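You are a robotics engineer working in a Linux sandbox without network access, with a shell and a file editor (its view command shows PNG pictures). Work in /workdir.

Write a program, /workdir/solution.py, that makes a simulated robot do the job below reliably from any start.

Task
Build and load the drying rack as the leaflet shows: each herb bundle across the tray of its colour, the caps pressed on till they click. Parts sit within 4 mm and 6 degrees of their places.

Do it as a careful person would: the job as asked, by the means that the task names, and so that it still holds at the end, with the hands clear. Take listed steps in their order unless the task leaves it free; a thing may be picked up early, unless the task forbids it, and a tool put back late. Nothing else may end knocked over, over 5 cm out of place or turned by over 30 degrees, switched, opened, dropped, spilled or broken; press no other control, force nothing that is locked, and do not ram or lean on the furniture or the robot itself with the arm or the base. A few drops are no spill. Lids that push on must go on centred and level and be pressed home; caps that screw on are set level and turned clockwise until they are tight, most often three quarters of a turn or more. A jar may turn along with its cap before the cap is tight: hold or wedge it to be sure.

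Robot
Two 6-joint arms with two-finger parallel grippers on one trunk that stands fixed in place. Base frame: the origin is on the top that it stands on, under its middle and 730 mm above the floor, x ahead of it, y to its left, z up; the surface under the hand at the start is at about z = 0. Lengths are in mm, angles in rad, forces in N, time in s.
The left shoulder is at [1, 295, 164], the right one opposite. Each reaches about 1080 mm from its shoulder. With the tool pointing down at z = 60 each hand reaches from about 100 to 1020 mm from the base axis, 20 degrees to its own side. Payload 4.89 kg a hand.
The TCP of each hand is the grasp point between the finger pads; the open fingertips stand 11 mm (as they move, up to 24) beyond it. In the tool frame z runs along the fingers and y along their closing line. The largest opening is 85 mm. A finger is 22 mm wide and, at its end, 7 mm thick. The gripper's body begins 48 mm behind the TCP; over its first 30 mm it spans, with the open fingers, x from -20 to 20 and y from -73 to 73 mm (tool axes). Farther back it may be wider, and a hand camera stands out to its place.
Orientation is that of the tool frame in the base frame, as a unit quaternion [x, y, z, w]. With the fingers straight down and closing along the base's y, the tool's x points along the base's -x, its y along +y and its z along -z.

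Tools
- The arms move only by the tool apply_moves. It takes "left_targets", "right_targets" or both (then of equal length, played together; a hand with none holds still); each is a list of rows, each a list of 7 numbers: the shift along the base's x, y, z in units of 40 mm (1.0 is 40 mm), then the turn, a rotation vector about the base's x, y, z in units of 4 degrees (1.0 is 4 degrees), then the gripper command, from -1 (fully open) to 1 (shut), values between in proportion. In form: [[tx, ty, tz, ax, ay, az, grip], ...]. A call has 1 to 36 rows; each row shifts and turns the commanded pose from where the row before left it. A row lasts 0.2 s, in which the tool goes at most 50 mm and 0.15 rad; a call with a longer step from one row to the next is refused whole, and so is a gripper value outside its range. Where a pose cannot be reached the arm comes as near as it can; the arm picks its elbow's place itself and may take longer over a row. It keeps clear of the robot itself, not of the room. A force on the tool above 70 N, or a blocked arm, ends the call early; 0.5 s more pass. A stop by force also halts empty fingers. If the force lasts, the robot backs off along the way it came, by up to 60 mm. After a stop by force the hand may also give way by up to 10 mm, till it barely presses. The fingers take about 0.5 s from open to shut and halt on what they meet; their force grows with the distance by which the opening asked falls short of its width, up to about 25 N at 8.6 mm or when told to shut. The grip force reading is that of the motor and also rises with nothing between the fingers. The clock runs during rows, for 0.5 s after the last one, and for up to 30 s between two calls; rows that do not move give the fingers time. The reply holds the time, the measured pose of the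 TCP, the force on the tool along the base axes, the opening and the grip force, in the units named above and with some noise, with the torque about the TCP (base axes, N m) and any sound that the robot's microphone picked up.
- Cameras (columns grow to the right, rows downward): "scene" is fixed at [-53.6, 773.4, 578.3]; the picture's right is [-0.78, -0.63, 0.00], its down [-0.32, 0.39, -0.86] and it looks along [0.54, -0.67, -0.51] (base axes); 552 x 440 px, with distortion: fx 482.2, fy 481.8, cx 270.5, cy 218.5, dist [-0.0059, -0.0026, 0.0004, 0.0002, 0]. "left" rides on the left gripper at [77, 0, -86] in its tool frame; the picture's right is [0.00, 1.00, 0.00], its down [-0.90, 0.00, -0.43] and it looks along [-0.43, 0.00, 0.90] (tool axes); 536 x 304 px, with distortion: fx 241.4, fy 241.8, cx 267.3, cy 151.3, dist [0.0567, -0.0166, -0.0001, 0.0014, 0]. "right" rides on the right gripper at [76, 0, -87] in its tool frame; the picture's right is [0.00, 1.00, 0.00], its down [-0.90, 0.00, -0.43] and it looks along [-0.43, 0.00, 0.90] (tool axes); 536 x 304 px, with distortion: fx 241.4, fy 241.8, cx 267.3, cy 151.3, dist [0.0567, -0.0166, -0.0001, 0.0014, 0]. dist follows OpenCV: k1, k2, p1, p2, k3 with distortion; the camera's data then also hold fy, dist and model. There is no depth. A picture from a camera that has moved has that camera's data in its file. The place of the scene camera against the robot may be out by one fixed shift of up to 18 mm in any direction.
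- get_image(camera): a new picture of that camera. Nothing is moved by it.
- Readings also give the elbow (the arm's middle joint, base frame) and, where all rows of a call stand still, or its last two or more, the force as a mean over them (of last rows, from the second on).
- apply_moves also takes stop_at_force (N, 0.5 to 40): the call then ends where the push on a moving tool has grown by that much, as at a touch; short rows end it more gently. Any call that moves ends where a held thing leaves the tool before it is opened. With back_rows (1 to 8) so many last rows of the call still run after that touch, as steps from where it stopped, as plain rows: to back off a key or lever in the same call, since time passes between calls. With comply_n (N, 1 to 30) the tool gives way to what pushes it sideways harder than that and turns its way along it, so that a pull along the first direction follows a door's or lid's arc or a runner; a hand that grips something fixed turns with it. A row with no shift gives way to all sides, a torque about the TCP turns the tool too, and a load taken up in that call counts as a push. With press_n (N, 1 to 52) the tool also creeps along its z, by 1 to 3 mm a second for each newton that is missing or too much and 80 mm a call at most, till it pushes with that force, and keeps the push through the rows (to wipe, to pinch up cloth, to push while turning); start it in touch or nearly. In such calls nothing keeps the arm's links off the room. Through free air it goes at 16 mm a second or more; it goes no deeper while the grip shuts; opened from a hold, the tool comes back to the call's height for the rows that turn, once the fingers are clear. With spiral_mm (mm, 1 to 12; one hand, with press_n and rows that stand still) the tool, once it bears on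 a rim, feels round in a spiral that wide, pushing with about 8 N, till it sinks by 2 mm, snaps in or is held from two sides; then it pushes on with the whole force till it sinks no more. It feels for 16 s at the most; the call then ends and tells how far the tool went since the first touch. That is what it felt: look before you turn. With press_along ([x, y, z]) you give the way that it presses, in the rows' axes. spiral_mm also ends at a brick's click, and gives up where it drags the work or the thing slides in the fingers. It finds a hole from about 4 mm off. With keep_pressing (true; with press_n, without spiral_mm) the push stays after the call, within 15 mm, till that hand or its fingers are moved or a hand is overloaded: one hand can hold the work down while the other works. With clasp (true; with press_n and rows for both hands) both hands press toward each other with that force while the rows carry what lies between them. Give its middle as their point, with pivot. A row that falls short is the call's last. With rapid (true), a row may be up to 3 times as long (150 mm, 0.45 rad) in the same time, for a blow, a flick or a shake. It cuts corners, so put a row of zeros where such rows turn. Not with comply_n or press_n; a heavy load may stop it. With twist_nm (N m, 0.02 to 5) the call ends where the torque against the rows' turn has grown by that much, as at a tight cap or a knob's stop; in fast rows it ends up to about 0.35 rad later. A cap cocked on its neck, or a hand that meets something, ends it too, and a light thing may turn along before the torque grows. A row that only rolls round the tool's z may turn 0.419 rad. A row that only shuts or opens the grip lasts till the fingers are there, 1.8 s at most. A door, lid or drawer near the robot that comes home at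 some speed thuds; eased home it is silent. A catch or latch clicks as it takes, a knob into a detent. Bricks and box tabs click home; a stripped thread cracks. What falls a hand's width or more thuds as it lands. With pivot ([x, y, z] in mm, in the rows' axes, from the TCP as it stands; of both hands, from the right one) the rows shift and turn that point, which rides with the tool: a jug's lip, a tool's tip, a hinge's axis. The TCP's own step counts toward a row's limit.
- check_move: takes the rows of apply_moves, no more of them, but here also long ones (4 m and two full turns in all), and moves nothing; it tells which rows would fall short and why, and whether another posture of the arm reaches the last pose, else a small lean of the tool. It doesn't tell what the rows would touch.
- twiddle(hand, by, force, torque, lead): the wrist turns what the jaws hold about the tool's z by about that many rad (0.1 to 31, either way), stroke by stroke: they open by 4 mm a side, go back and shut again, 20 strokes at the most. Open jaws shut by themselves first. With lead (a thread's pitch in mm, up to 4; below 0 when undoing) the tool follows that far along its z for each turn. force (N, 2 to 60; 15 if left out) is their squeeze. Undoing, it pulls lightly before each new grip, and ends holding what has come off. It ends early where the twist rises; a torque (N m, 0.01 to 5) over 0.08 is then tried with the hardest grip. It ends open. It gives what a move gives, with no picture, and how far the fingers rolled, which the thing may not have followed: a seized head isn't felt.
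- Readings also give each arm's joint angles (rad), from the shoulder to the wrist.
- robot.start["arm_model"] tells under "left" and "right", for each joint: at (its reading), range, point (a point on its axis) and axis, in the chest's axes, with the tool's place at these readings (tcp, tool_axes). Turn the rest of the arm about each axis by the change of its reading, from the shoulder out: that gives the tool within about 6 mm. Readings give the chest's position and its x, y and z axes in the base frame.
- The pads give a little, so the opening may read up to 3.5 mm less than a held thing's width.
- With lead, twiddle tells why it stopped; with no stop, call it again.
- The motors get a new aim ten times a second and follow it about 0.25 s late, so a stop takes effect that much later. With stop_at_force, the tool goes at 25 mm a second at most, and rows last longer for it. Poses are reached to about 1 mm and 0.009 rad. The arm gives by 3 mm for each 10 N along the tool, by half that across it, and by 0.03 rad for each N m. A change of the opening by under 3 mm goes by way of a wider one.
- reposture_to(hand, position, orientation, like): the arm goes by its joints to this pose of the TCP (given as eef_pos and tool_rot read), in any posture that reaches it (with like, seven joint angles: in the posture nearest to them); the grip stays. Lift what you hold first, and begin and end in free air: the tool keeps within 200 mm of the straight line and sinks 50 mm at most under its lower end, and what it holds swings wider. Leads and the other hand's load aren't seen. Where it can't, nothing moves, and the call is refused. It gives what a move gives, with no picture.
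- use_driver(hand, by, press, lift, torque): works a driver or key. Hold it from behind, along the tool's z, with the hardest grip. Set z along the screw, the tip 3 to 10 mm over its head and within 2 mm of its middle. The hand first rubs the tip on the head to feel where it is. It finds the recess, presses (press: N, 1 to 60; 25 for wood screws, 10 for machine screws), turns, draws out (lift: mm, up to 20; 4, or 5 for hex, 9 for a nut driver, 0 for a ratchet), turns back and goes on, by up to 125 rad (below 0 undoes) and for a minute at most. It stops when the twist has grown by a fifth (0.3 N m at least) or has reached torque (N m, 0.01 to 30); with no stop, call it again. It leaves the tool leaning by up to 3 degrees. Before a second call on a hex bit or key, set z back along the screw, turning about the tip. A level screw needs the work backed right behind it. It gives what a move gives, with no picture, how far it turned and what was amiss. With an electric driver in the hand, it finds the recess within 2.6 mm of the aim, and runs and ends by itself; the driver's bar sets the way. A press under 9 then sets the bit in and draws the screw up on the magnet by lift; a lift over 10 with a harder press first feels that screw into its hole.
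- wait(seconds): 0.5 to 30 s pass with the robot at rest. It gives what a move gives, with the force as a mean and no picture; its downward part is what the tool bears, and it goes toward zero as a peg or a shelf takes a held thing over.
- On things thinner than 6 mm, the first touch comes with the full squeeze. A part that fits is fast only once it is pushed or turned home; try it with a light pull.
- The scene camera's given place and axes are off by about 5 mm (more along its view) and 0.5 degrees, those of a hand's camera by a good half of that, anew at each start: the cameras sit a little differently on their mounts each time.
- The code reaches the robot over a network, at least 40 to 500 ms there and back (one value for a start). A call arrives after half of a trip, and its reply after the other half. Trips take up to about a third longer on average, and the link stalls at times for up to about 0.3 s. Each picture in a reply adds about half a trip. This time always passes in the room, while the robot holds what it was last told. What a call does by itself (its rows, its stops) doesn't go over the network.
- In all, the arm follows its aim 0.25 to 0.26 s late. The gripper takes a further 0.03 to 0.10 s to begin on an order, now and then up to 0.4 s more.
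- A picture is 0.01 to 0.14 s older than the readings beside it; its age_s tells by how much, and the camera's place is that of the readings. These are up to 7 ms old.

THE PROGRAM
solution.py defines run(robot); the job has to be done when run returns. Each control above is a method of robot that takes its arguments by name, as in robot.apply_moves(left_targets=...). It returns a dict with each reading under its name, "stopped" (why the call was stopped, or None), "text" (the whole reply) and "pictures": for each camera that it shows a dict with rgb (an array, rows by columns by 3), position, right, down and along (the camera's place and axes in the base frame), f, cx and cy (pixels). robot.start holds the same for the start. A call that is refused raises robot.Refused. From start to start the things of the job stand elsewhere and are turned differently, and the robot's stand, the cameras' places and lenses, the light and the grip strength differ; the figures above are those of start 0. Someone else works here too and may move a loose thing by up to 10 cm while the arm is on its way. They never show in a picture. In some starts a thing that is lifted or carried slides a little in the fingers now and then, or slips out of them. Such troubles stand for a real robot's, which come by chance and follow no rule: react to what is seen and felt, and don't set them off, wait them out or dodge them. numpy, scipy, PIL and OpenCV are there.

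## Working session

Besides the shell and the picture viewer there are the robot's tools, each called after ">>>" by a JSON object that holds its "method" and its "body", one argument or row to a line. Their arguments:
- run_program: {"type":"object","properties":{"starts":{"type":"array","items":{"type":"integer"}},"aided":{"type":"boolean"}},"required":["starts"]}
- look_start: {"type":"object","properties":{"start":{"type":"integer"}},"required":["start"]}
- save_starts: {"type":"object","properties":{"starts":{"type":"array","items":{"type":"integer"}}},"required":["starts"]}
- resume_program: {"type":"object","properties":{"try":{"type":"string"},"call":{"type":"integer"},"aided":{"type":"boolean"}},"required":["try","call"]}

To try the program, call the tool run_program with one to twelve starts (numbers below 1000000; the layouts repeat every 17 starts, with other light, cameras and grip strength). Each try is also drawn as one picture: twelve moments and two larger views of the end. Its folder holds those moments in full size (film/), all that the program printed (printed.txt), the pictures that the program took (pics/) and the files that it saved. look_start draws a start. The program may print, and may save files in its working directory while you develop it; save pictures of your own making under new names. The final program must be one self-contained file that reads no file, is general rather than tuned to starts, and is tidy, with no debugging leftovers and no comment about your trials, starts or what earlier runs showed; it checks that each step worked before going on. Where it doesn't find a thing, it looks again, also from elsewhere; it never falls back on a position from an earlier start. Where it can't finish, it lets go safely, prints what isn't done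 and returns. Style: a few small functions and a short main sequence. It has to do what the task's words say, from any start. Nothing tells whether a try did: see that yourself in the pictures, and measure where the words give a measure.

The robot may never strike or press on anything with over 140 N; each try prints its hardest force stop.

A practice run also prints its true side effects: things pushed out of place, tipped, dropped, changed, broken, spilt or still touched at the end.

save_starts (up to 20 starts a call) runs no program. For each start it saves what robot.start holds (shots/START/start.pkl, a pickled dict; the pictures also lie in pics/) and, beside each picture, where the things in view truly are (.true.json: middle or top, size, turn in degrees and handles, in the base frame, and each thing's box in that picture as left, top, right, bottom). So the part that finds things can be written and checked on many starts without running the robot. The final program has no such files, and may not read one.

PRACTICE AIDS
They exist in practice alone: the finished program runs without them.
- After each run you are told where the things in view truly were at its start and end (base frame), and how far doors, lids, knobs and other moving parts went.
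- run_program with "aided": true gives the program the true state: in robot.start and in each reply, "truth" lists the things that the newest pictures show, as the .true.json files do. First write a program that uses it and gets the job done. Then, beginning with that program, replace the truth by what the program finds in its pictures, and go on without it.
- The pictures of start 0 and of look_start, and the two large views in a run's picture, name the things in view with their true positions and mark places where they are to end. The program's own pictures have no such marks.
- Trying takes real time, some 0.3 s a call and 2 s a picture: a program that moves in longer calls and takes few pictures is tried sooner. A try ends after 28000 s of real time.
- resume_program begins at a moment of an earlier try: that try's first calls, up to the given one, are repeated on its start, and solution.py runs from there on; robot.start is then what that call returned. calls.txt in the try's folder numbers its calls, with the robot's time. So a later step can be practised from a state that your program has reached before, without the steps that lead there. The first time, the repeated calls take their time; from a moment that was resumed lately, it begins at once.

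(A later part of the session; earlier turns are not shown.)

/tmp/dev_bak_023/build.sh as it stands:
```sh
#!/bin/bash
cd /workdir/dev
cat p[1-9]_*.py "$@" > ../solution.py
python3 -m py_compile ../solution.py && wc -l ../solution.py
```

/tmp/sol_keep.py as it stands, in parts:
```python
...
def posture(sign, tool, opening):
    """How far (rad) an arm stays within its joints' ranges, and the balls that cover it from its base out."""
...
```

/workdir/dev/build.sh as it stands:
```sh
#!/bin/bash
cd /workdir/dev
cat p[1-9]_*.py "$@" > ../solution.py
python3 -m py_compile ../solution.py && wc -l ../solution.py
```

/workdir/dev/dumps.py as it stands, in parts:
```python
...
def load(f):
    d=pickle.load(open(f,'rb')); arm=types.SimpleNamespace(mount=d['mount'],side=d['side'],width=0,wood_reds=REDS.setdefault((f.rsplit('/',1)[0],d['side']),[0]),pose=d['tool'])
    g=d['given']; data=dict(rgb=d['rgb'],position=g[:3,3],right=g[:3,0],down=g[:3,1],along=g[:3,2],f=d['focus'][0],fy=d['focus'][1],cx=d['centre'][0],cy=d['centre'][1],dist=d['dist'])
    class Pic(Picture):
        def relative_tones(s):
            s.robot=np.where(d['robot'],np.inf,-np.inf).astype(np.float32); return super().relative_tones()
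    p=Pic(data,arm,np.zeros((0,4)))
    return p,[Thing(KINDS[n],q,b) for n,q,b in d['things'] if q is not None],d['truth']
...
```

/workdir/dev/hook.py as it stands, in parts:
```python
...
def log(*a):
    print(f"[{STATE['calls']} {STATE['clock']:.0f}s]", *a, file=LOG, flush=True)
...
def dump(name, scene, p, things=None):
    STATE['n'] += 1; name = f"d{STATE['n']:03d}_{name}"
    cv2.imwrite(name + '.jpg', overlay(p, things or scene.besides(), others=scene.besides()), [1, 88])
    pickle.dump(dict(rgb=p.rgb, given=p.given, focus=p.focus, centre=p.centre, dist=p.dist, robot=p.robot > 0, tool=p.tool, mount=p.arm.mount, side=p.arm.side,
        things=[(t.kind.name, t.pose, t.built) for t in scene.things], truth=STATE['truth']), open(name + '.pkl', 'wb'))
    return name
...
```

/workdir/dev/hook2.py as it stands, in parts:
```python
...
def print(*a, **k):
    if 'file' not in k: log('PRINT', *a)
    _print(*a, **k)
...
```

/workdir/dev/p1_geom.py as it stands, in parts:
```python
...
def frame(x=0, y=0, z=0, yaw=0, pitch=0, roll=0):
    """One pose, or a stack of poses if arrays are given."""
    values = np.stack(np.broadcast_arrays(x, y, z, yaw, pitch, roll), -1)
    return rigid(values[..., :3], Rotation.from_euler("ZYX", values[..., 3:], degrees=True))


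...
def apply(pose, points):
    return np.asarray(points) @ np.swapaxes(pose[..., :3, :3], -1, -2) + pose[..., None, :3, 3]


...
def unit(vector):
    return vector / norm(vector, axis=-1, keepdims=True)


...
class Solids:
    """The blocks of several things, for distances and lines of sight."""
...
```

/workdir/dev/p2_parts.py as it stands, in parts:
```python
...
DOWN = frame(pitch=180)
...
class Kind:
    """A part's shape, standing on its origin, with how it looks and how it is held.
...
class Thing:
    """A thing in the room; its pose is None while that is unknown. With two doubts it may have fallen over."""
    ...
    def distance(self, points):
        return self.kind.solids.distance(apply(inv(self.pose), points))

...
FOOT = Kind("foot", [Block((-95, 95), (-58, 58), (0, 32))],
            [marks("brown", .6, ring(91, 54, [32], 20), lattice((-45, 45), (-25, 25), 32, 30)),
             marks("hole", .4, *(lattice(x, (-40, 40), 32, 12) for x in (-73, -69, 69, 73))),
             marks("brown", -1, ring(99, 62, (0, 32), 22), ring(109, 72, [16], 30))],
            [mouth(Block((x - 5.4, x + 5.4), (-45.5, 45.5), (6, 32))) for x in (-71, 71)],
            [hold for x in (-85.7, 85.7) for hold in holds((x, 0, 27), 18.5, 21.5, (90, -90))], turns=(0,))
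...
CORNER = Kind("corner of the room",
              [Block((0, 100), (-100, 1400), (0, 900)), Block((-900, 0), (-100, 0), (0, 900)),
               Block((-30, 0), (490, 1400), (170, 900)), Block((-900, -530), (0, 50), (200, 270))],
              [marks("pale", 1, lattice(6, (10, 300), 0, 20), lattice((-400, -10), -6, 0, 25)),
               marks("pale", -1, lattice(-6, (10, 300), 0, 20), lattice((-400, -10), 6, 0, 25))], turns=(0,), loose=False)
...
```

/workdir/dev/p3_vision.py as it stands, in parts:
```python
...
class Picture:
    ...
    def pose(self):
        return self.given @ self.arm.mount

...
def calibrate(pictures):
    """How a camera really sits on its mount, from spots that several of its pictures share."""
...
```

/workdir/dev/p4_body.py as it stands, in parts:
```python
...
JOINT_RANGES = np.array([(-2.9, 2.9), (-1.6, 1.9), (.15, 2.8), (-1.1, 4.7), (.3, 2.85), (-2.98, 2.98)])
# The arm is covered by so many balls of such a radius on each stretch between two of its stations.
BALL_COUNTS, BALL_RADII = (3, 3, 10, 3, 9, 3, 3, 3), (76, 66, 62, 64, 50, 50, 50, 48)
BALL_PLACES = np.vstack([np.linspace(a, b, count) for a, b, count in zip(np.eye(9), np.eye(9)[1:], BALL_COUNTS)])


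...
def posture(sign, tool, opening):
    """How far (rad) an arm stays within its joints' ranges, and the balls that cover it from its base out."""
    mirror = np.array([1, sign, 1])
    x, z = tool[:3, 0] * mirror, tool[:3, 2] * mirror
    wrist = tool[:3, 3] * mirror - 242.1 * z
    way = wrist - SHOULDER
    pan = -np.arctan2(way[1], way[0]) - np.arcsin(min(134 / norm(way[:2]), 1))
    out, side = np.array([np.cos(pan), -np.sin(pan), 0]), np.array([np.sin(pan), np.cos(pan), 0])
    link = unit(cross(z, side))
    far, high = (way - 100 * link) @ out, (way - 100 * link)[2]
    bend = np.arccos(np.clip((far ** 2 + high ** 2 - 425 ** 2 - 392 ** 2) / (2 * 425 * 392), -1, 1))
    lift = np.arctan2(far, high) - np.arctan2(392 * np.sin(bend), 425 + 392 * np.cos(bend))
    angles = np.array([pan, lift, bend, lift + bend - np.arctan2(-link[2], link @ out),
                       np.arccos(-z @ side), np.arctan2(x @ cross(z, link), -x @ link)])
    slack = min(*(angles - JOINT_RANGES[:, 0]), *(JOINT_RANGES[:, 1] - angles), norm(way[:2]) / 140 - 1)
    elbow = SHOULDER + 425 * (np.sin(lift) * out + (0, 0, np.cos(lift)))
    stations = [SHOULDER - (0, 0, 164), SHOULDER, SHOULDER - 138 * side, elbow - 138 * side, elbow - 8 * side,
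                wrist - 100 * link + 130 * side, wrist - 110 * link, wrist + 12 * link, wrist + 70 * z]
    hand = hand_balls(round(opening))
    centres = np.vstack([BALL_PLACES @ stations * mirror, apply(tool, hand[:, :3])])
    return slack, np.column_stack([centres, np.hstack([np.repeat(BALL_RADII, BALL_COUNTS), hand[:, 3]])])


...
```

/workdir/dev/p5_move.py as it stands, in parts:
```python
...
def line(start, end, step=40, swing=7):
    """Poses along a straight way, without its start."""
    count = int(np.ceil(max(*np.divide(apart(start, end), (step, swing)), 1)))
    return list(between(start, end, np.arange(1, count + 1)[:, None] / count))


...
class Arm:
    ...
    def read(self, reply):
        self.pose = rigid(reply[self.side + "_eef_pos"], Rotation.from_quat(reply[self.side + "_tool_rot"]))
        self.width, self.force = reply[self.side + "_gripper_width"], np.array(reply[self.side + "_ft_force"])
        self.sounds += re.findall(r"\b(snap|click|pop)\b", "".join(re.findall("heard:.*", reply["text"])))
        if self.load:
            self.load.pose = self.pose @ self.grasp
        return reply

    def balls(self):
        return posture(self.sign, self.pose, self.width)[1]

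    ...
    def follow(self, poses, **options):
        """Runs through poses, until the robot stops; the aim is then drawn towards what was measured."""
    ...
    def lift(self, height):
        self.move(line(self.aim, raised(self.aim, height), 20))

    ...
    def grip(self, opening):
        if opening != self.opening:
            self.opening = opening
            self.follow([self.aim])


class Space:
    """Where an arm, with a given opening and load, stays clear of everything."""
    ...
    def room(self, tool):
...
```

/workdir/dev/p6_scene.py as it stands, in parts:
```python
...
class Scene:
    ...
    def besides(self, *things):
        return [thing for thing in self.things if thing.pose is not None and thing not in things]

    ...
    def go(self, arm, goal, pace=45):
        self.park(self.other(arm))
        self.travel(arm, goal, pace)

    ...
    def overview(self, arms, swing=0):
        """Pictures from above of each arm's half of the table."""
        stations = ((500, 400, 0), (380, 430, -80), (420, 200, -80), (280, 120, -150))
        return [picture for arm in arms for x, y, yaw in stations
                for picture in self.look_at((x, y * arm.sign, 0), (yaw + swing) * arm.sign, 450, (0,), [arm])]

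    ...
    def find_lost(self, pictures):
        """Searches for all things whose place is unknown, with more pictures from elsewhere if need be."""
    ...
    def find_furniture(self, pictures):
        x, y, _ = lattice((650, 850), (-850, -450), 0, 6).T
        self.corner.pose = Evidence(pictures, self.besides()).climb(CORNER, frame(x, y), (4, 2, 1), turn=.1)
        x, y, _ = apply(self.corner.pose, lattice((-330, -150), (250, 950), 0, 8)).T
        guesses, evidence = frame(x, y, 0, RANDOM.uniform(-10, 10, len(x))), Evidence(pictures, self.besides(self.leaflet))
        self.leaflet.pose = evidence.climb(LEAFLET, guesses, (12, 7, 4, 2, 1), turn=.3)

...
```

View /tmp/s.png

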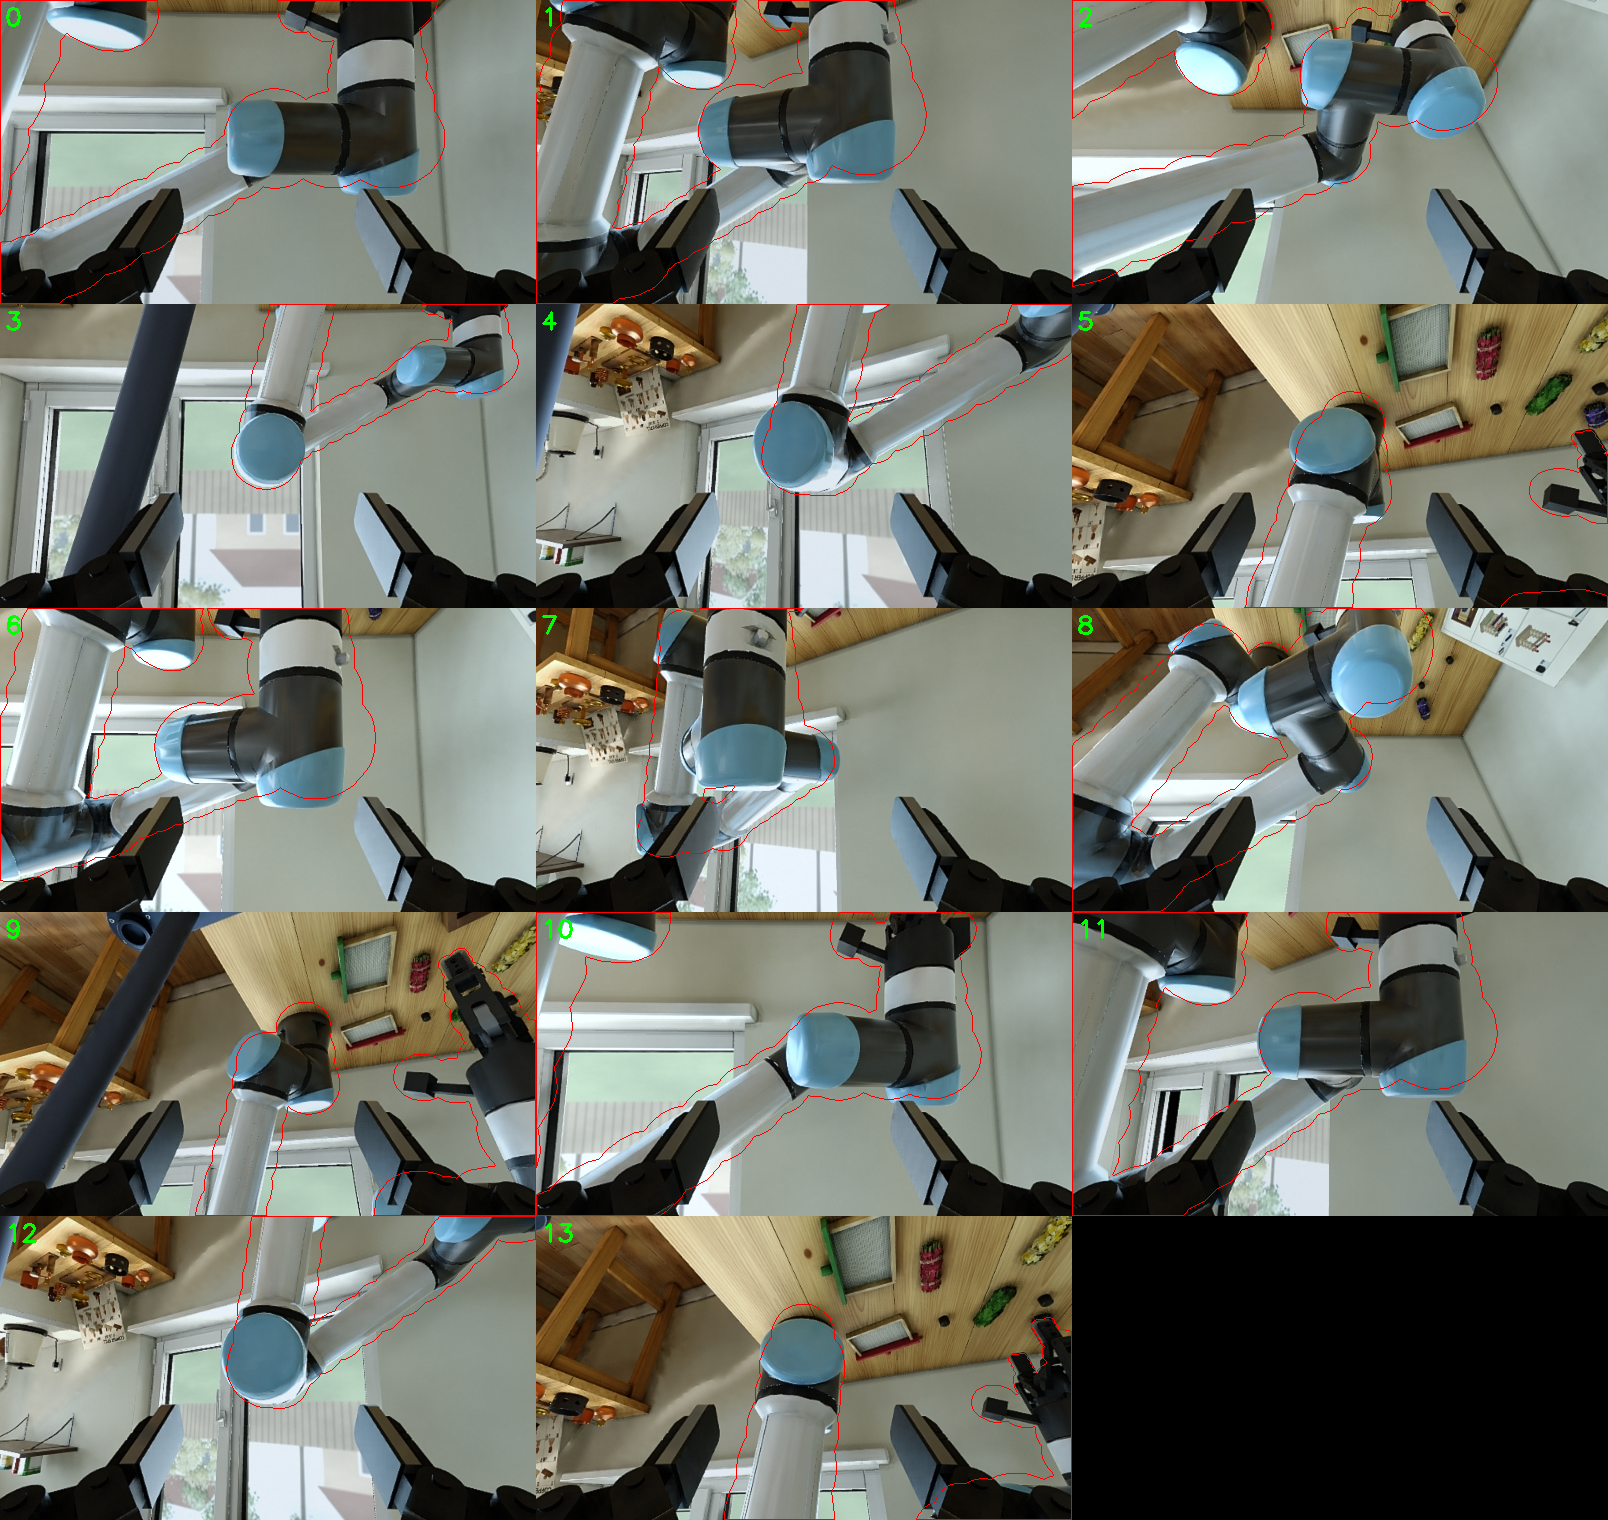

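```bash
cd /workdir/runs; for r in 014_start4 017_start9 018_start12; do echo == $r; grep -n -B3 -A2 "leant" $r/log.txt | cut -c1-200 | head -14; done; cd ../dev; cat > t_lean.py <<'E'
exec(open('/workdir/dev/dumps.py').read())
def show(f,poses,hold,w):
    p,things,_=load(f)
    corner=[t for t in things if t.kind is CORNER][0]; foot=[t for t in things if t.kind is FOOT][0]
    print(f,corner.pose[:3,3])
    for v in poses:
        tool=foot.pose@frame(*v)@frame(*hold); sl,b=posture(-1,tool,w)
        print(v,'fore end',apply(inv(corner.pose),b[27:28,:3])[0],'elbow',apply(inv(corner.pose),b[18:19,:3])[0], 'side',unit(b[28,:3]-b[30,:3]).round(2).tolist())
        print('   nearest others',sorted((round(float((t.distance(b[18:29,:3])-b[18:29,3]).min())),t.kind.name) for t in things)[:3])
show('/workdir/runs/025_start103/d019_find.pkl',[(464.9,-116.7,21.4,-100.6,.4,.3),(474.2,-119.5,4.3,-100.8,.2,.2),(472.6,-121.5,35,-100.8,-.1,-.5)],(6.1,0,28.5,180,-15,180),32)
show('/workdir/runs/023_start39/d036_find.pkl',[(486,31,4,86.8,0,-.2),(483.5,39.5,5.8,86.6,-.3,.1)],(-6.1,0,28.5,0,-15,180),32)
E
python3 t_lean.py
```

```text
== 014_start4
95-[342 585s]   find green tray 1 OK [0.5, 0.98] 0.24 [ 474.1 -394.8    0.   -61.5] err [ 2.1  0.2 -0. ] yaw -0.5 truetilt 0 d021_find
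96-[342 585s]   find mint bundle 1 OK [0.93, 1.0] 0.24 [ 484.1 -388.4    3.   119.2] err [ 1.1  0.6 -1.5] yaw 0.2 truetilt 0 d022_find
97-[345 592s]   rack 0.65 [ 0.5 -0.4  0.1] err [ 1.3 -0.4 -0. ] yaw -0.5 truetilt 0 d023_rack
98:[347 599s]    reply: the right forearm leant on something, up to 13 N
99-[348 599s]   find green tray 1 OK [0.95, 0.82] 0.34 [ 473.1 -394.8    0.   -61.3] err [1.1 0.2 0. ] yaw -0.3 truetilt 0 d024_find
100:[349 601s]    reply: the right forearm leant on something, up to 37 N | hardest press of base, trunk or arm so far: 37 N
101:[350 602s]    reply: the right forearm leant on something, up to 76 N | hardest press of base, trunk or arm so far: 75 N | stops so far: 1 | stopped in row 2 (right hand): the arm was blocked (for
102-[350 602s] PRINT Trying again: the right arm did not get through: stopped in row 2 (right hand): the arm was blocked (forearm on something outside); the commanded pose is now the measured one
103-[351 604s]    reply: hardest press of base, trunk or arm so far: 75 N | stops so far: 1
--
114-[380 650s]    reply: hardest press of base, trunk or arm so far: 75 N | stops so far: 1
115-[382 657s]    reply: hardest press of base, trunk or arm so far: 75 N | stops so far: 1
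116-[383 657s]   rack 0.65 [ 0.1 -0.   0. ] err [ 1.3 -0.5 -0. ] yaw -0.4 truetilt 0 d025_rack
117:[385 665s]    reply: the right forearm leant on something, up to 75 N | hardest press of base, trunk or arm so far: 75 N | stops so far: 2 | stopped in row 31 (right hand): the arm was blocked (fo
== 017_start9
18-[64 134s]    check: right hand would fall short: row 3, 4, 5, 6, 7, 8, 9, 10, 11, 12, 13, 14, 15, 16, 17, 18, 19, 20, 21 (row 3: joint 6 at its end (1 is at the shoulder); short by 25.0 mm and 0.15
19-[68 148s]   find cap 1 OK [0.71, 0.71] 0.8 [ 675.  -371.5    0.   -52.5] err [ 1.  -0.5  0. ] yaw -48.5 truetilt 0 d002_find
20-[75 159s]   grasp cap right [  -0.    -4.9   29.3  -90.    12.  -180. ] w 18.1
21:[77 163s]    reply: the right wrist leant on something, up to 99 N | stopped in row 6 (right hand): the arm was blocked (hand on something outside); the commanded pose is now the measured one
22-[77 163s] natural the right arm did not get through: stopped in row 6 (right hand): the arm was blocked (hand on something outside); the commanded pose is now the measured one
23-[92 187s] LIES cap1 [ 651.6 -380.3   72.3  -53.2   -0.   -23.5] [{'name': 'dowel cap', 'centre': [619.0, -431.0, 9.0], 'size': [18.0, 18.0, 18.0], 'yaw': -34.0, 'tilt': 88, 'foot_top_z': [-4.0, 21.
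24-[104 213s]   find cap 1 OK [0.75, 0.71] 0.83 [ 645.2 -252.9    0.  -106.5] err [ 0.2  0.1 -0. ] yaw -44.5 truetilt 0 d011_find
25-[111 223s]   grasp cap right [  9.9  -0.   29.9  -0.   25.  180. ] w 17.9
26:[113 227s]    reply: the right wrist leant on something, up to 81 N | stopped in row 6 (right hand): the arm was blocked (hand on something outside); the commanded pose is now the measured one
27-[113 227s] natural the right arm did not get through: stopped in row 6 (right hand): the arm was blocked (hand on something outside); the commanded pose is now the measured one
28-[128 250s] LIES cap2 [ 617.3 -249.8   75.5  -96.7    2.2  -21.3] [{'name': 'dowel cap', 'centre': [725.0, -169.0, 9.0], 'size': [18.0, 18.0, 18.0], 'yaw': -75.0, 'tilt': 88, 'foot_top_z': [-4.0, 21
== 018_start12
81-[284 514s]   rack 0.67 [ 0.3 -0.2  0.4] err [ 0.3 -0.8  0. ] yaw -0.1 tilt 0/0 d017_rack
82-[284 514s]   find cap 8 NO  0.58  
83-[290 524s]   find cap 2 NO  0.32  
84:[294 534s]    reply: the right forearm leant on something, up to 33 N | stopped in row 9 (right hand): the arm was blocked; the commanded pose is now the measured one
85-[294 534s] PRINT Trying again: the right arm did not get through: stopped in row 9 (right hand): the arm was blocked; the commanded pose is now the measured one
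86:[296 537s]    reply: the right forearm leant on something, up to 4 N
87-[320 572s]   rack 0.67 [ 0.  0. -0.] err [ 0.3 -0.8  0. ] yaw -0.1 tilt 0/0 d018_rack
88-[320 572s]   find cap 8 NO  0.55  
89-[326 582s]   find cap 2 NO  0.37  
90:[330 592s]    reply: the right forearm leant on something, up to 31 N | stopped in row 9 (right hand): the arm was blocked; the commanded pose is now the measured one
91-[330 592s] PRINT Trying again: the right arm did not get through: stopped in row 9 (right hand): the arm was blocked; the commanded pose is now the measured one
92-[356 630s]   rack 0.67 [-0.  -0.   0.1] err [ 0.3 -0.8  0. ] yaw -0.1 tilt 0/0 d019_rack
93-[356 630s]   find cap 8 NO  0.48  
94-[362 641s]   find cap 2 NO  0.34  
/workdir/runs/025_start103/d019_find.pkl [ 750.2 -695.5    0. ]
(464.9, -116.7, 21.4, -100.6, 0.4, 0.3) fore end [-591.3  125.7  270.7] elbow [-710.1  326.5  585.7] side [-0.81, -0.59, 0.01]
   nearest others [(26, 'corner of the room'), (199, 'red tray'), (205, 'mint bundle')]
(474.2, -119.5, 4.3, -100.8, 0.2, 0.2) fore end [-590.3  118.4  254.4] elbow [-691.5  296.7  588.6] side [-0.82, -0.58, 0.01]
   nearest others [(18, 'corner of the room'), (184, 'red tray'), (192, 'mint bundle')]
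(472.6, -121.5, 35, -100.8, -0.1, -0.5) fore end [-591.   117.4  287. ] elbow [-717.2  340.8  583.4] side [-0.82, -0.57, 0.01]
   nearest others [(20, 'corner of the room'), (216, 'mint bundle'), (216, 'red tray')]
/workdir/runs/023_start39/d036_find.pkl [ 748.6 -695.     0. ]
(486, 31, 4, 86.8, 0, -0.2) fore end [-560.2  121.1  246.9] elbow [-673.8  275.5  588.9] side [-0.74, -0.67, 0.01]
   nearest others [(21, 'corner of the room'), (186, 'rose bundle'), (229, 'red tray')]
(483.5, 39.5, 5.8, 86.6, -0.3, 0.1) fore end [-552.9  118.4  247.9] elbow [-670.8  272.1  588.7] side [-0.73, -0.69, 0.02]
   nearest others [(18, 'corner of the room'), (181, 'rose bundle'), (226, 'red tray')]
```

```bash
cd /workdir/dev; cat > exp_wall.py <<'E'

def build(scene):
    for arm in scene.arms: arm.lift(380 - arm.pose[2, 3])
    taken = {arm: scene.overview([arm]) for arm in scene.arms}
    for arm in scene.arms: arm.mount = calibrate(taken[arm])
    scene.find_furniture(sum(taken.values(), []))
    scene.find_lost(sum(taken.values(), []))
    right, c = scene.arms[0], scene.corner.pose
    def tool_for(p, pitch):
        f = lambda v: frame(*v, 0, pitch) @ DOWN
        return f(least_squares(lambda v: posture(-1, f(v), 85)[1][27, :3] - apply(c, [p])[0], apply(c, [p])[0] + (150, 130, -200)).x)
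    for x, z, y0, y1, pitch in ((-380, 350, 80, 30, 0), (-590, 250, 140, 85, -30), (-590, 290, 140, 60, -30), (-590, 340, 130, 40, -20), (-590, 450, 130, 40, 0), (-500, 245, 130, 40, -30), (-590, 210, 140, 85, -45)):
        try:
            scene.go(right, tool_for((x, y0, z), pitch))
        except Failed as e:
            log('skip', x, z, e); continue
        for y in range(y0, y1, -2):
            r = right.follow([tool_for((x, y, z), pitch)] * 2)
            if 'leant' in r['text'] or r['stopped'] or norm(right.force) > 5: break
        log('END', x, z, y, apply(inv(c), right.balls()[27:28, :3]), 'leant' in r['text'], right.force, r['right_elbow'], right.balls()[[15, 18], :3].ravel())
        right.follow(line(right.aim, tool_for((x, y0, z), pitch), 10))
E
./build.sh hook.py hook2.py exp_wall.py
```

```text
1865 ../solution.py
```

>>> {"method": "run_program", "body": {
  "starts": [104],
  "aided": true
}}

```text
start 104: the program ran to its end; ended at 216 s after 162 calls; force stops 0; side effects: none; picture: runs/028_start104/film.png
truly, at the start (base frame, mm): rack foot middle [384.0, 33.0, 16.0], turned -95.0 degrees; ladder side middle [438.0, 237.0, 121.0], turned -90.0 degrees; top rail middle [390.0, 415.0, 6.0], turned -93.0 degrees; ladder side middle [438.0, 173.0, 121.0], turned -90.0 degrees; top rail middle [516.0, 467.0, 6.0], turned 89.0 degrees; green drying tray middle [214.0, -150.0, 12.0], turned -95.0 degrees; mint bundle middle [449.0, -484.0, 9.0], turned 170.0 degrees; yellow drying tray middle [238.0, 270.0, 12.0], turned 48.0 degrees; chamomile bundle middle [471.0, -173.0, 9.0], turned -97.0 degrees; red drying tray middle [226.0, -377.0, 12.0], turned 85.0 degrees; rose bundle middle [410.0, -386.0, 9.0],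 turned -100.0 degrees; purple drying tray middle [172.0, 44.0, 12.0], turned 115.0 degrees; lavender bundle middle [398.0, -205.0, 9.0], turned -70.0 degrees; drying sign middle [438.0, 303.0, 54.0], turned 0.0 degrees; dowel cap middle [681.0, -262.0, 9.0], turned -32.0 degrees; dowel cap middle [526.0, -183.0, 9.0], turned -54.0 degrees
truly, at the end (base frame, mm): rack foot middle [384.0, 33.0, 16.0], turned -95.0 degrees; ladder side middle [438.0, 237.0, 121.0], turned -90.0 degrees; top rail middle [390.0, 415.0, 6.0], turned -93.0 degrees; ladder side middle [438.0, 173.0, 121.0], turned -90.0 degrees; top rail middle [516.0, 467.0, 6.0], turned 89.0 degrees; green drying tray middle [214.0, -150.0, 12.0], turned -95.0 degrees; mint bundle middle [449.0, -484.0, 9.0], turned 170.0 degrees; yellow drying tray middle [238.0, 270.0, 12.0], turned 48.0 degrees; chamomile bundle middle [471.0, -173.0, 9.0], turned -97.0 degrees; red drying tray middle [226.0, -377.0, 12.0], turned 85.0 degrees; rose bundle middle [410.0, -386.0, 9.0], turned -100.0 degrees; purple drying tray middle [172.0, 44.0, 12.0], turned 115.0 degrees; lavender bundle middle [398.0, -205.0, 9.0], turned -70.0 degrees; drying sign middle [438.0, 303.0, 54.0], turned 0.0 degrees; dowel cap middle [681.0, -262.0, 9.0], turned -32.0 degrees; dowel cap middle [526.0, -183.0, 9.0], turned -54.0 degrees
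The rack is built and loaded.
```

```bash
cd /workdir/runs; grep -v " find " 028_start104/log.txt | cut -c1-220 | head -40
```

```text
[46 79s]    reply: the right forearm leant on something, up to 30 N
[46 79s] END -380 350 58 [[-379.9   57.9  350.5]] True [ 0.8 -0.4  0.2] [83.7, -417.8, 587.2] [ 131.5 -300.1  588.5   82.3 -420.5  588.5]
[47 80s]    reply: the right forearm leant on something, up to 30 N
[47 80s] skip -590 250 the right arm has no free way
[65 100s]    reply: the right forearm leant on something, up to 44 N
[65 100s] END -590 290 110 [[-590.4  110.9  289. ]] True [-0.2  1.5  0.5] [-68.7, -312.5, 553.3] [   9.2 -208.6  554.4  -69.2 -312.3  554.4]
[66 102s]    reply: the right forearm leant on something, up to 45 N
[102 141s] END -590 340 64 [[-589.8   67.5  339.2]] False [ 0.  14.9  0.8] [-50.3, -274.7, 549.1] [  50.  -192.4  548.4  -49.9 -275.6  548.4]
[138 182s] END -590 450 66 [[-590.1   68.9  449. ]] False [-1.   8.2  0.6] [-87.7, -234.2, 518.6] [  13.2 -149.6  516.7  -86.4 -233.2  516.7]
[158 209s]    reply: the right forearm leant on something, up to 82 N | stopped in row 2 (right hand): the arm was blocked (forearm on something outside); the commanded pose is now the measured one
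[158 209s] END -500 245 98 [[-488.9  103.8  248.3]] True [-0.1  0.5  0.7] [79.5, -419.0, 589.2] [ 129.5 -299.2  588.6   80.9 -419.8  588.6]
[159 210s] skip -590 210 the right arm has no free way
[159 210s] PRINT The rack is built and loaded.
[162 216s] real time 207.70587944984436
```

```bash
cd /workdir/dev; cat > exp_wall.py <<'E'

def build(scene):
    for arm in scene.arms: arm.lift(380 - arm.pose[2, 3])
    taken = {arm: scene.overview([arm]) for arm in scene.arms}
    for arm in scene.arms: arm.mount = calibrate(taken[arm])
    scene.find_furniture(sum(taken.values(), []))
    scene.find_lost(sum(taken.values(), []))
    right, c = scene.arms[0], scene.corner.pose
    right.grip(20)
    rng = np.random.default_rng(int(c[1, 3] // 50) + 100)
    def clear(tool, n):
        b = posture(-1, tool, 20)[1]; d = apply(inv(c), b[:, :3]) @ -n - b[:, 3]; return d.min(), d.argmin()
    out, counts = [], {}
    while len(out) < 30:
        n = np.array([(1., 0, 0), (0, -1., 0)][rng.integers(2)])
        tool = frame(*rng.uniform((380, -480, 90), (620, -300, 220)), rng.uniform(-180, 180), *rng.normal(0, 18, 2)) @ DOWN
        for _ in range(4): tool = frame(*n * (clear(tool, n)[0] - 36)) @ tool
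        end = frame(*n * 48) @ tool
        i = clear(frame(*n * 30) @ tool, n)[1]; group = 0 if i < 29 else 1 if i < 32 else 2 if i < 37 else 3
        if counts.get(group, 0) >= (6, 8, 12, 8)[group] or i < 27: continue
        if Space(right, 20, scene.besides()).room(tool) < 15 or Space(right, 20, scene.besides(scene.corner)).room(end) < 15: continue
        b = posture(-1, end, 20)[1]
        if Solids([Thing(Kind('x', CORNER.blocks[2:]), c)]).distance(b[:, :3]).__sub__(b[:, 3]).min() < 35 or clear(end, np.array([n[1] * -1, n[0] * -1, 0]))[0] < 35: continue
        try: scene.go(right, tool)
        except Failed as e: continue
        counts[group] = counts.get(group, 0) + 1
        for k in range(1, 17):
            r = right.follow([frame(*n * 3 * k) @ tool])
            if 'leant' in r['text'] or r['stopped'] or norm(right.force) > 4: break
        out.append((n, right.pose, c, re.findall('the right .* leant.*', r['text']), right.force))
        log('END', n, k, *np.round(clear(right.pose, n), 1), out[-1][3], right.force)
        pickle.dump(out, open('walls.pkl', 'wb'))
        right.follow(line(right.aim, tool, 10))
E
./build.sh hook.py hook2.py exp_wall.py
```

```text
1877 ../solution.py
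```

>>> {"method": "run_program", "body": {
  "starts": [104],
  "aided": true
}}

```text
start 104: the simulator could not run this start; take another
```

```bash
cd /workdir/runs; grep  "END\|Trace\|Error" 029_start104/log.txt | cut -c1-160 | sort -k7 -n | head -40
```

```text
[103 148s] END [ 0. -1.  0.] 14 7.1 27.0 ['the right forearm leant on something, up to 56 N'] [0.2 0.4 0.4]
[121 173s] END [ 0. -1.  0.] 14 6.3 27.0 ['the right forearm leant on something, up to 52 N'] [ 0.1  0.2 -0.5]
[138 192s] END [ 0. -1.  0.] 14 7.3 27.0 ['the right forearm leant on something, up to 5 N'] [-0.4  0.6 -0.3]
[155 212s] END [ 0. -1.  0.] 14 6.9 27.0 ['the right forearm leant on something, up to 41 N'] [-0.7 -0.3 -0.2]
[174 236s] END [ 0. -1.  0.] 16 7.7 27.0 ['the right forearm leant on something, up to 73 N'] [-0.2 -0.4  1.1]
[246 313s] END [ 0. -1.  0.] 16 -12.5 63.0 [] [-0.9  0.9  0.5]
[338 413s] END [ 0. -1.  0.] 14 -2.2 33.0 ['the right forearm leant on something, up to 30 N'] [-0.3 -0.1  0.9]
[48 80s] END [ 0. -1.  0.] 13 6.5 27.0 ['the right forearm leant on something, up to 7 N'] [ 0.   0.1 -0.5]
[468 562s] END [1. 0. 0.] 12 0.8 33.0 ['the right wrist leant on something, up to 26 N'] [0.3 0.2 0.3]
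[227 294s] END [1. 0. 0.] 13 -2.4 49.0 [] [-3.6  0.1  2.1]
[192 258s] END [1. 0. 0.] 15 -6.4 59.0 [] [-8.4  0.8 -0.6]
[264 332s] END [1. 0. 0.] 15 -5.7 65.0 [] [-9.6 -1.9 -1.2]
[282 349s] END [1. 0. 0.] 15 -5.7 59.0 [] [-8.1  0.   0.3]
[66 102s] END [1. 0. 0.] 15 -5.7 47.0 [] [-10.1  -2.6  -1.9]
[211 277s] END [1. 0. 0.] 16 -10.4 65.0 [] [-6.1  0.  -0.5]
[301 368s] END [1. 0. 0.] 16 -10.7 33.0 [] [ 0.3  0.6 -0.1]
[321 393s] END [1. 0. 0.] 16 -12.5 33.0 [] [-0.7 -0.2  0. ]
[358 440s] END [1. 0. 0.] 16 -10.9 33.0 [] [ 0.8 -0.8  0.2]
[377 463s] END [1. 0. 0.] 16 -12.1 33.0 [] [ 0.8 -0.3  0.6]
[396 482s] END [1. 0. 0.] 16 -12.4 33.0 [] [-0.1 -1.   0. ]
[415 502s] END [1. 0. 0.] 16 -10.6 33.0 [] [0.2 0.  0.3]
[434 524s] END [1. 0. 0.] 16 -14.1 33.0 [] [ 0.1 -0.3  0.7]
[453 542s] END [1. 0. 0.] 16 -11.9 33.0 [] [-0.4 -0.5  0.4]
[487 584s] END [1. 0. 0.] 16 -11.6 33.0 [] [-0.4 -0.2 -0.1]
[506 604s] END [1. 0. 0.] 16 -12.6 33.0 [] [-0.2 -0.4 -0.1]
[86 127s] END [1. 0. 0.] 16 -12.8 63.0 [] [-0.5 -0.2  0. ]
```

```bash
cd /workdir/dev; python3 - <<'E'
s=open('p4_body.py').read()
s=s.replace('''# The arm is covered by so many balls of such a radius on each stretch between two of its stations.
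BALL_COUNTS, BALL_RADII = (3, 3, 10, 3, 9, 3, 3, 3), (76, 66, 62, 64, 50, 50, 50, 48)
BALL_PLACES = np.vstack([np.linspace(a, b, count) for a, b, count in zip(np.eye(9), np.eye(9)[1:], BALL_COUNTS)])
''','''# The arm is covered by balls of these radii, spread evenly over each stretch between two of its stations.
BALL_RADII = ([76] * 3, [66] * 3, [62] * 10, [64] * 3, [50] * 7 + [55, 68], [50] * 3, [50] * 3, [48] * 3)
BALL_PLACES = np.vstack([np.linspace(a, b, len(radii)) for a, b, radii in zip(np.eye(9), np.eye(9)[1:], BALL_RADII)])
''')
s=s.replace("np.hstack([np.repeat(BALL_RADII, BALL_COUNTS), hand[:, 3]])","np.hstack([*BALL_RADII, hand[:, 3]])")
open('p4_body.py','w').write(s)
E
grep -n "BALL_COUNTS" *.py | head; cat offplan.py | head -70; ps aux | grep python | head
```

```text
import sys,os; os.chdir('/tmp'); sys.path.insert(0,'/workdir/dev')
exec(open('/workdir/solution.py').read().split('# ======== development hook')[0])
import pickle,time
from lay import truth
np.set_printoptions(precision=0,suppress=True)
kinds={k.name:k for k in [CAMERA_POLE,CORNER,LEAFLET,FOOT,RAIL,HOLDER,CAP,LADDER,SIGN,*TRAYS.values(),*BUNDLES.values()]}
def make(k):
    class R: start=pickle.load(open(f'/workdir/shots/{k}/start.pkl','rb'))
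    sc=Scene(R); th=[Thing(kinds[n],p) for n,p in pickle.load(open(f'/tmp/det{k}.pkl','rb'))]
    caps=[t for t in th if t.kind is CAP]; th=[t for t in th if t.kind is not CAP]
    caps=caps[:4]
    sc.things=th+caps; sc.corner=sc.the(CORNER); sc.leaflet=sc.the(LEAFLET); sc.foot=sc.the(FOOT)
    if abs((heading(sc.foot.pose)-truth(k)[0]['yaw']+180)%360-180)>90: sc.foot.pose=sc.foot.pose@frame(yaw=180)
    for a in sc.arms: a.pose=a.aim=home(a.sign); a.width=85
    return sc
OUT=[]
def follow(self,poses,**o):
    self.pose=self.aim=poses[-1]; self.width=self.hold.width if self.load or self.opening==0 else self.opening; self.sounds=['snap']
    if self.load: self.load.pose=self.pose@self.grasp
    ROWS[0]+=len(poses)*.2+.7
    return {'stopped':'stop_at_force' in o and self.load is not None and self.load.kind in DEPTHS}
Arm.follow=follow; WID=[0]; ROWS=[0]
Scene.picture=lambda s,a:None; Scene.find=lambda s,t,p:True; Scene.measure_rack=lambda s,p:1; Scene.survey_again=lambda s:None
Evidence.__init__=lambda *a:None; Evidence.shows_shift=lambda *a:False; measure_load=lambda *a:1; press_home=lambda *a:1; fit=lambda *a:1; Arm.read0=Arm.read
_grasp=grasp
def grasp(sc,t,plan):
    WID[0]=plan.hold.width; OUT.append(t.kind.name[:3]+plan.arm.side[0].upper()+f'{min(Space(plan.arm,plan.hold.opening,sc.besides(t)).room_along(w@plan.hold.pose) for w in (from_above(t.pose),plan.way)):.0f}'+('' if t.kind is not FOOT else f'{(plan.way[-1]-t.pose)[:2,3]}>{heading(plan.way[-1]):.0f}')); _grasp(sc,t,plan)
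_shift=shift
def shift(*a): _shift(*a); OUT[-1]+='*'
_travel=Scene.travel
def travel(s,arm,goal,*a):
    t0=time.time(); r0=ROWS[0]; _travel(s,arm,goal,*a)
    if ROWS[0]-r0>30 or time.time()-t0>4: OUT.append(f'(route {ROWS[0]-r0:.0f} {time.time()-t0:.0f}s)')
Scene.travel=travel
Scene.survey=lambda s:None
_S=Scene; _print=print
def print(*a): OUT.append('<'+' '.join(a)+'>')
_close=close_on
def close_on(arm,t,h):
    if h in PUSHING_HOLDS: OUT.append('p'+arm.side[0].upper()+str(PUSHING_HOLDS.index(h)))
    _close(arm,t,h)
for k in map(int,sys.argv[1:]) if __name__=='__main__' else []:
    Scene=_S; sc=make(k%17); OUT.clear(); t0=time.time(); ROWS[0]=0; RANDOM=np.random.default_rng(k)
    if k>=17:
        for t in RANDOM.choice(sc.on_table(),3,False):
            sp=[p for p in islice(free_spots(sc,t,t.middle),60) if apart(p,t.pose)[0]<100]
            if sp: t.pose=sp[-1]
    class Rb:
        Refused=KeyboardInterrupt
        def check_move(s,**k): return {'text':''}
    sc.robot=Rb(); Scene=lambda r:sc; Scene.survey=lambda s:None
    try: run(sc.robot)
    except Exception:
        import traceback; OUT.append(traceback.format_exc()[-200:].replace('\n','|'))
    _print(k,f'{time.time()-t0:.0f}s/{ROWS[0]:.0f}s',' '.join(OUT).replace('<The rack is built and loaded.>','OK'),flush=True)
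agent    12312  0.0  0.0   4320  2652 ?        S    07:43   0:00 grep python
```

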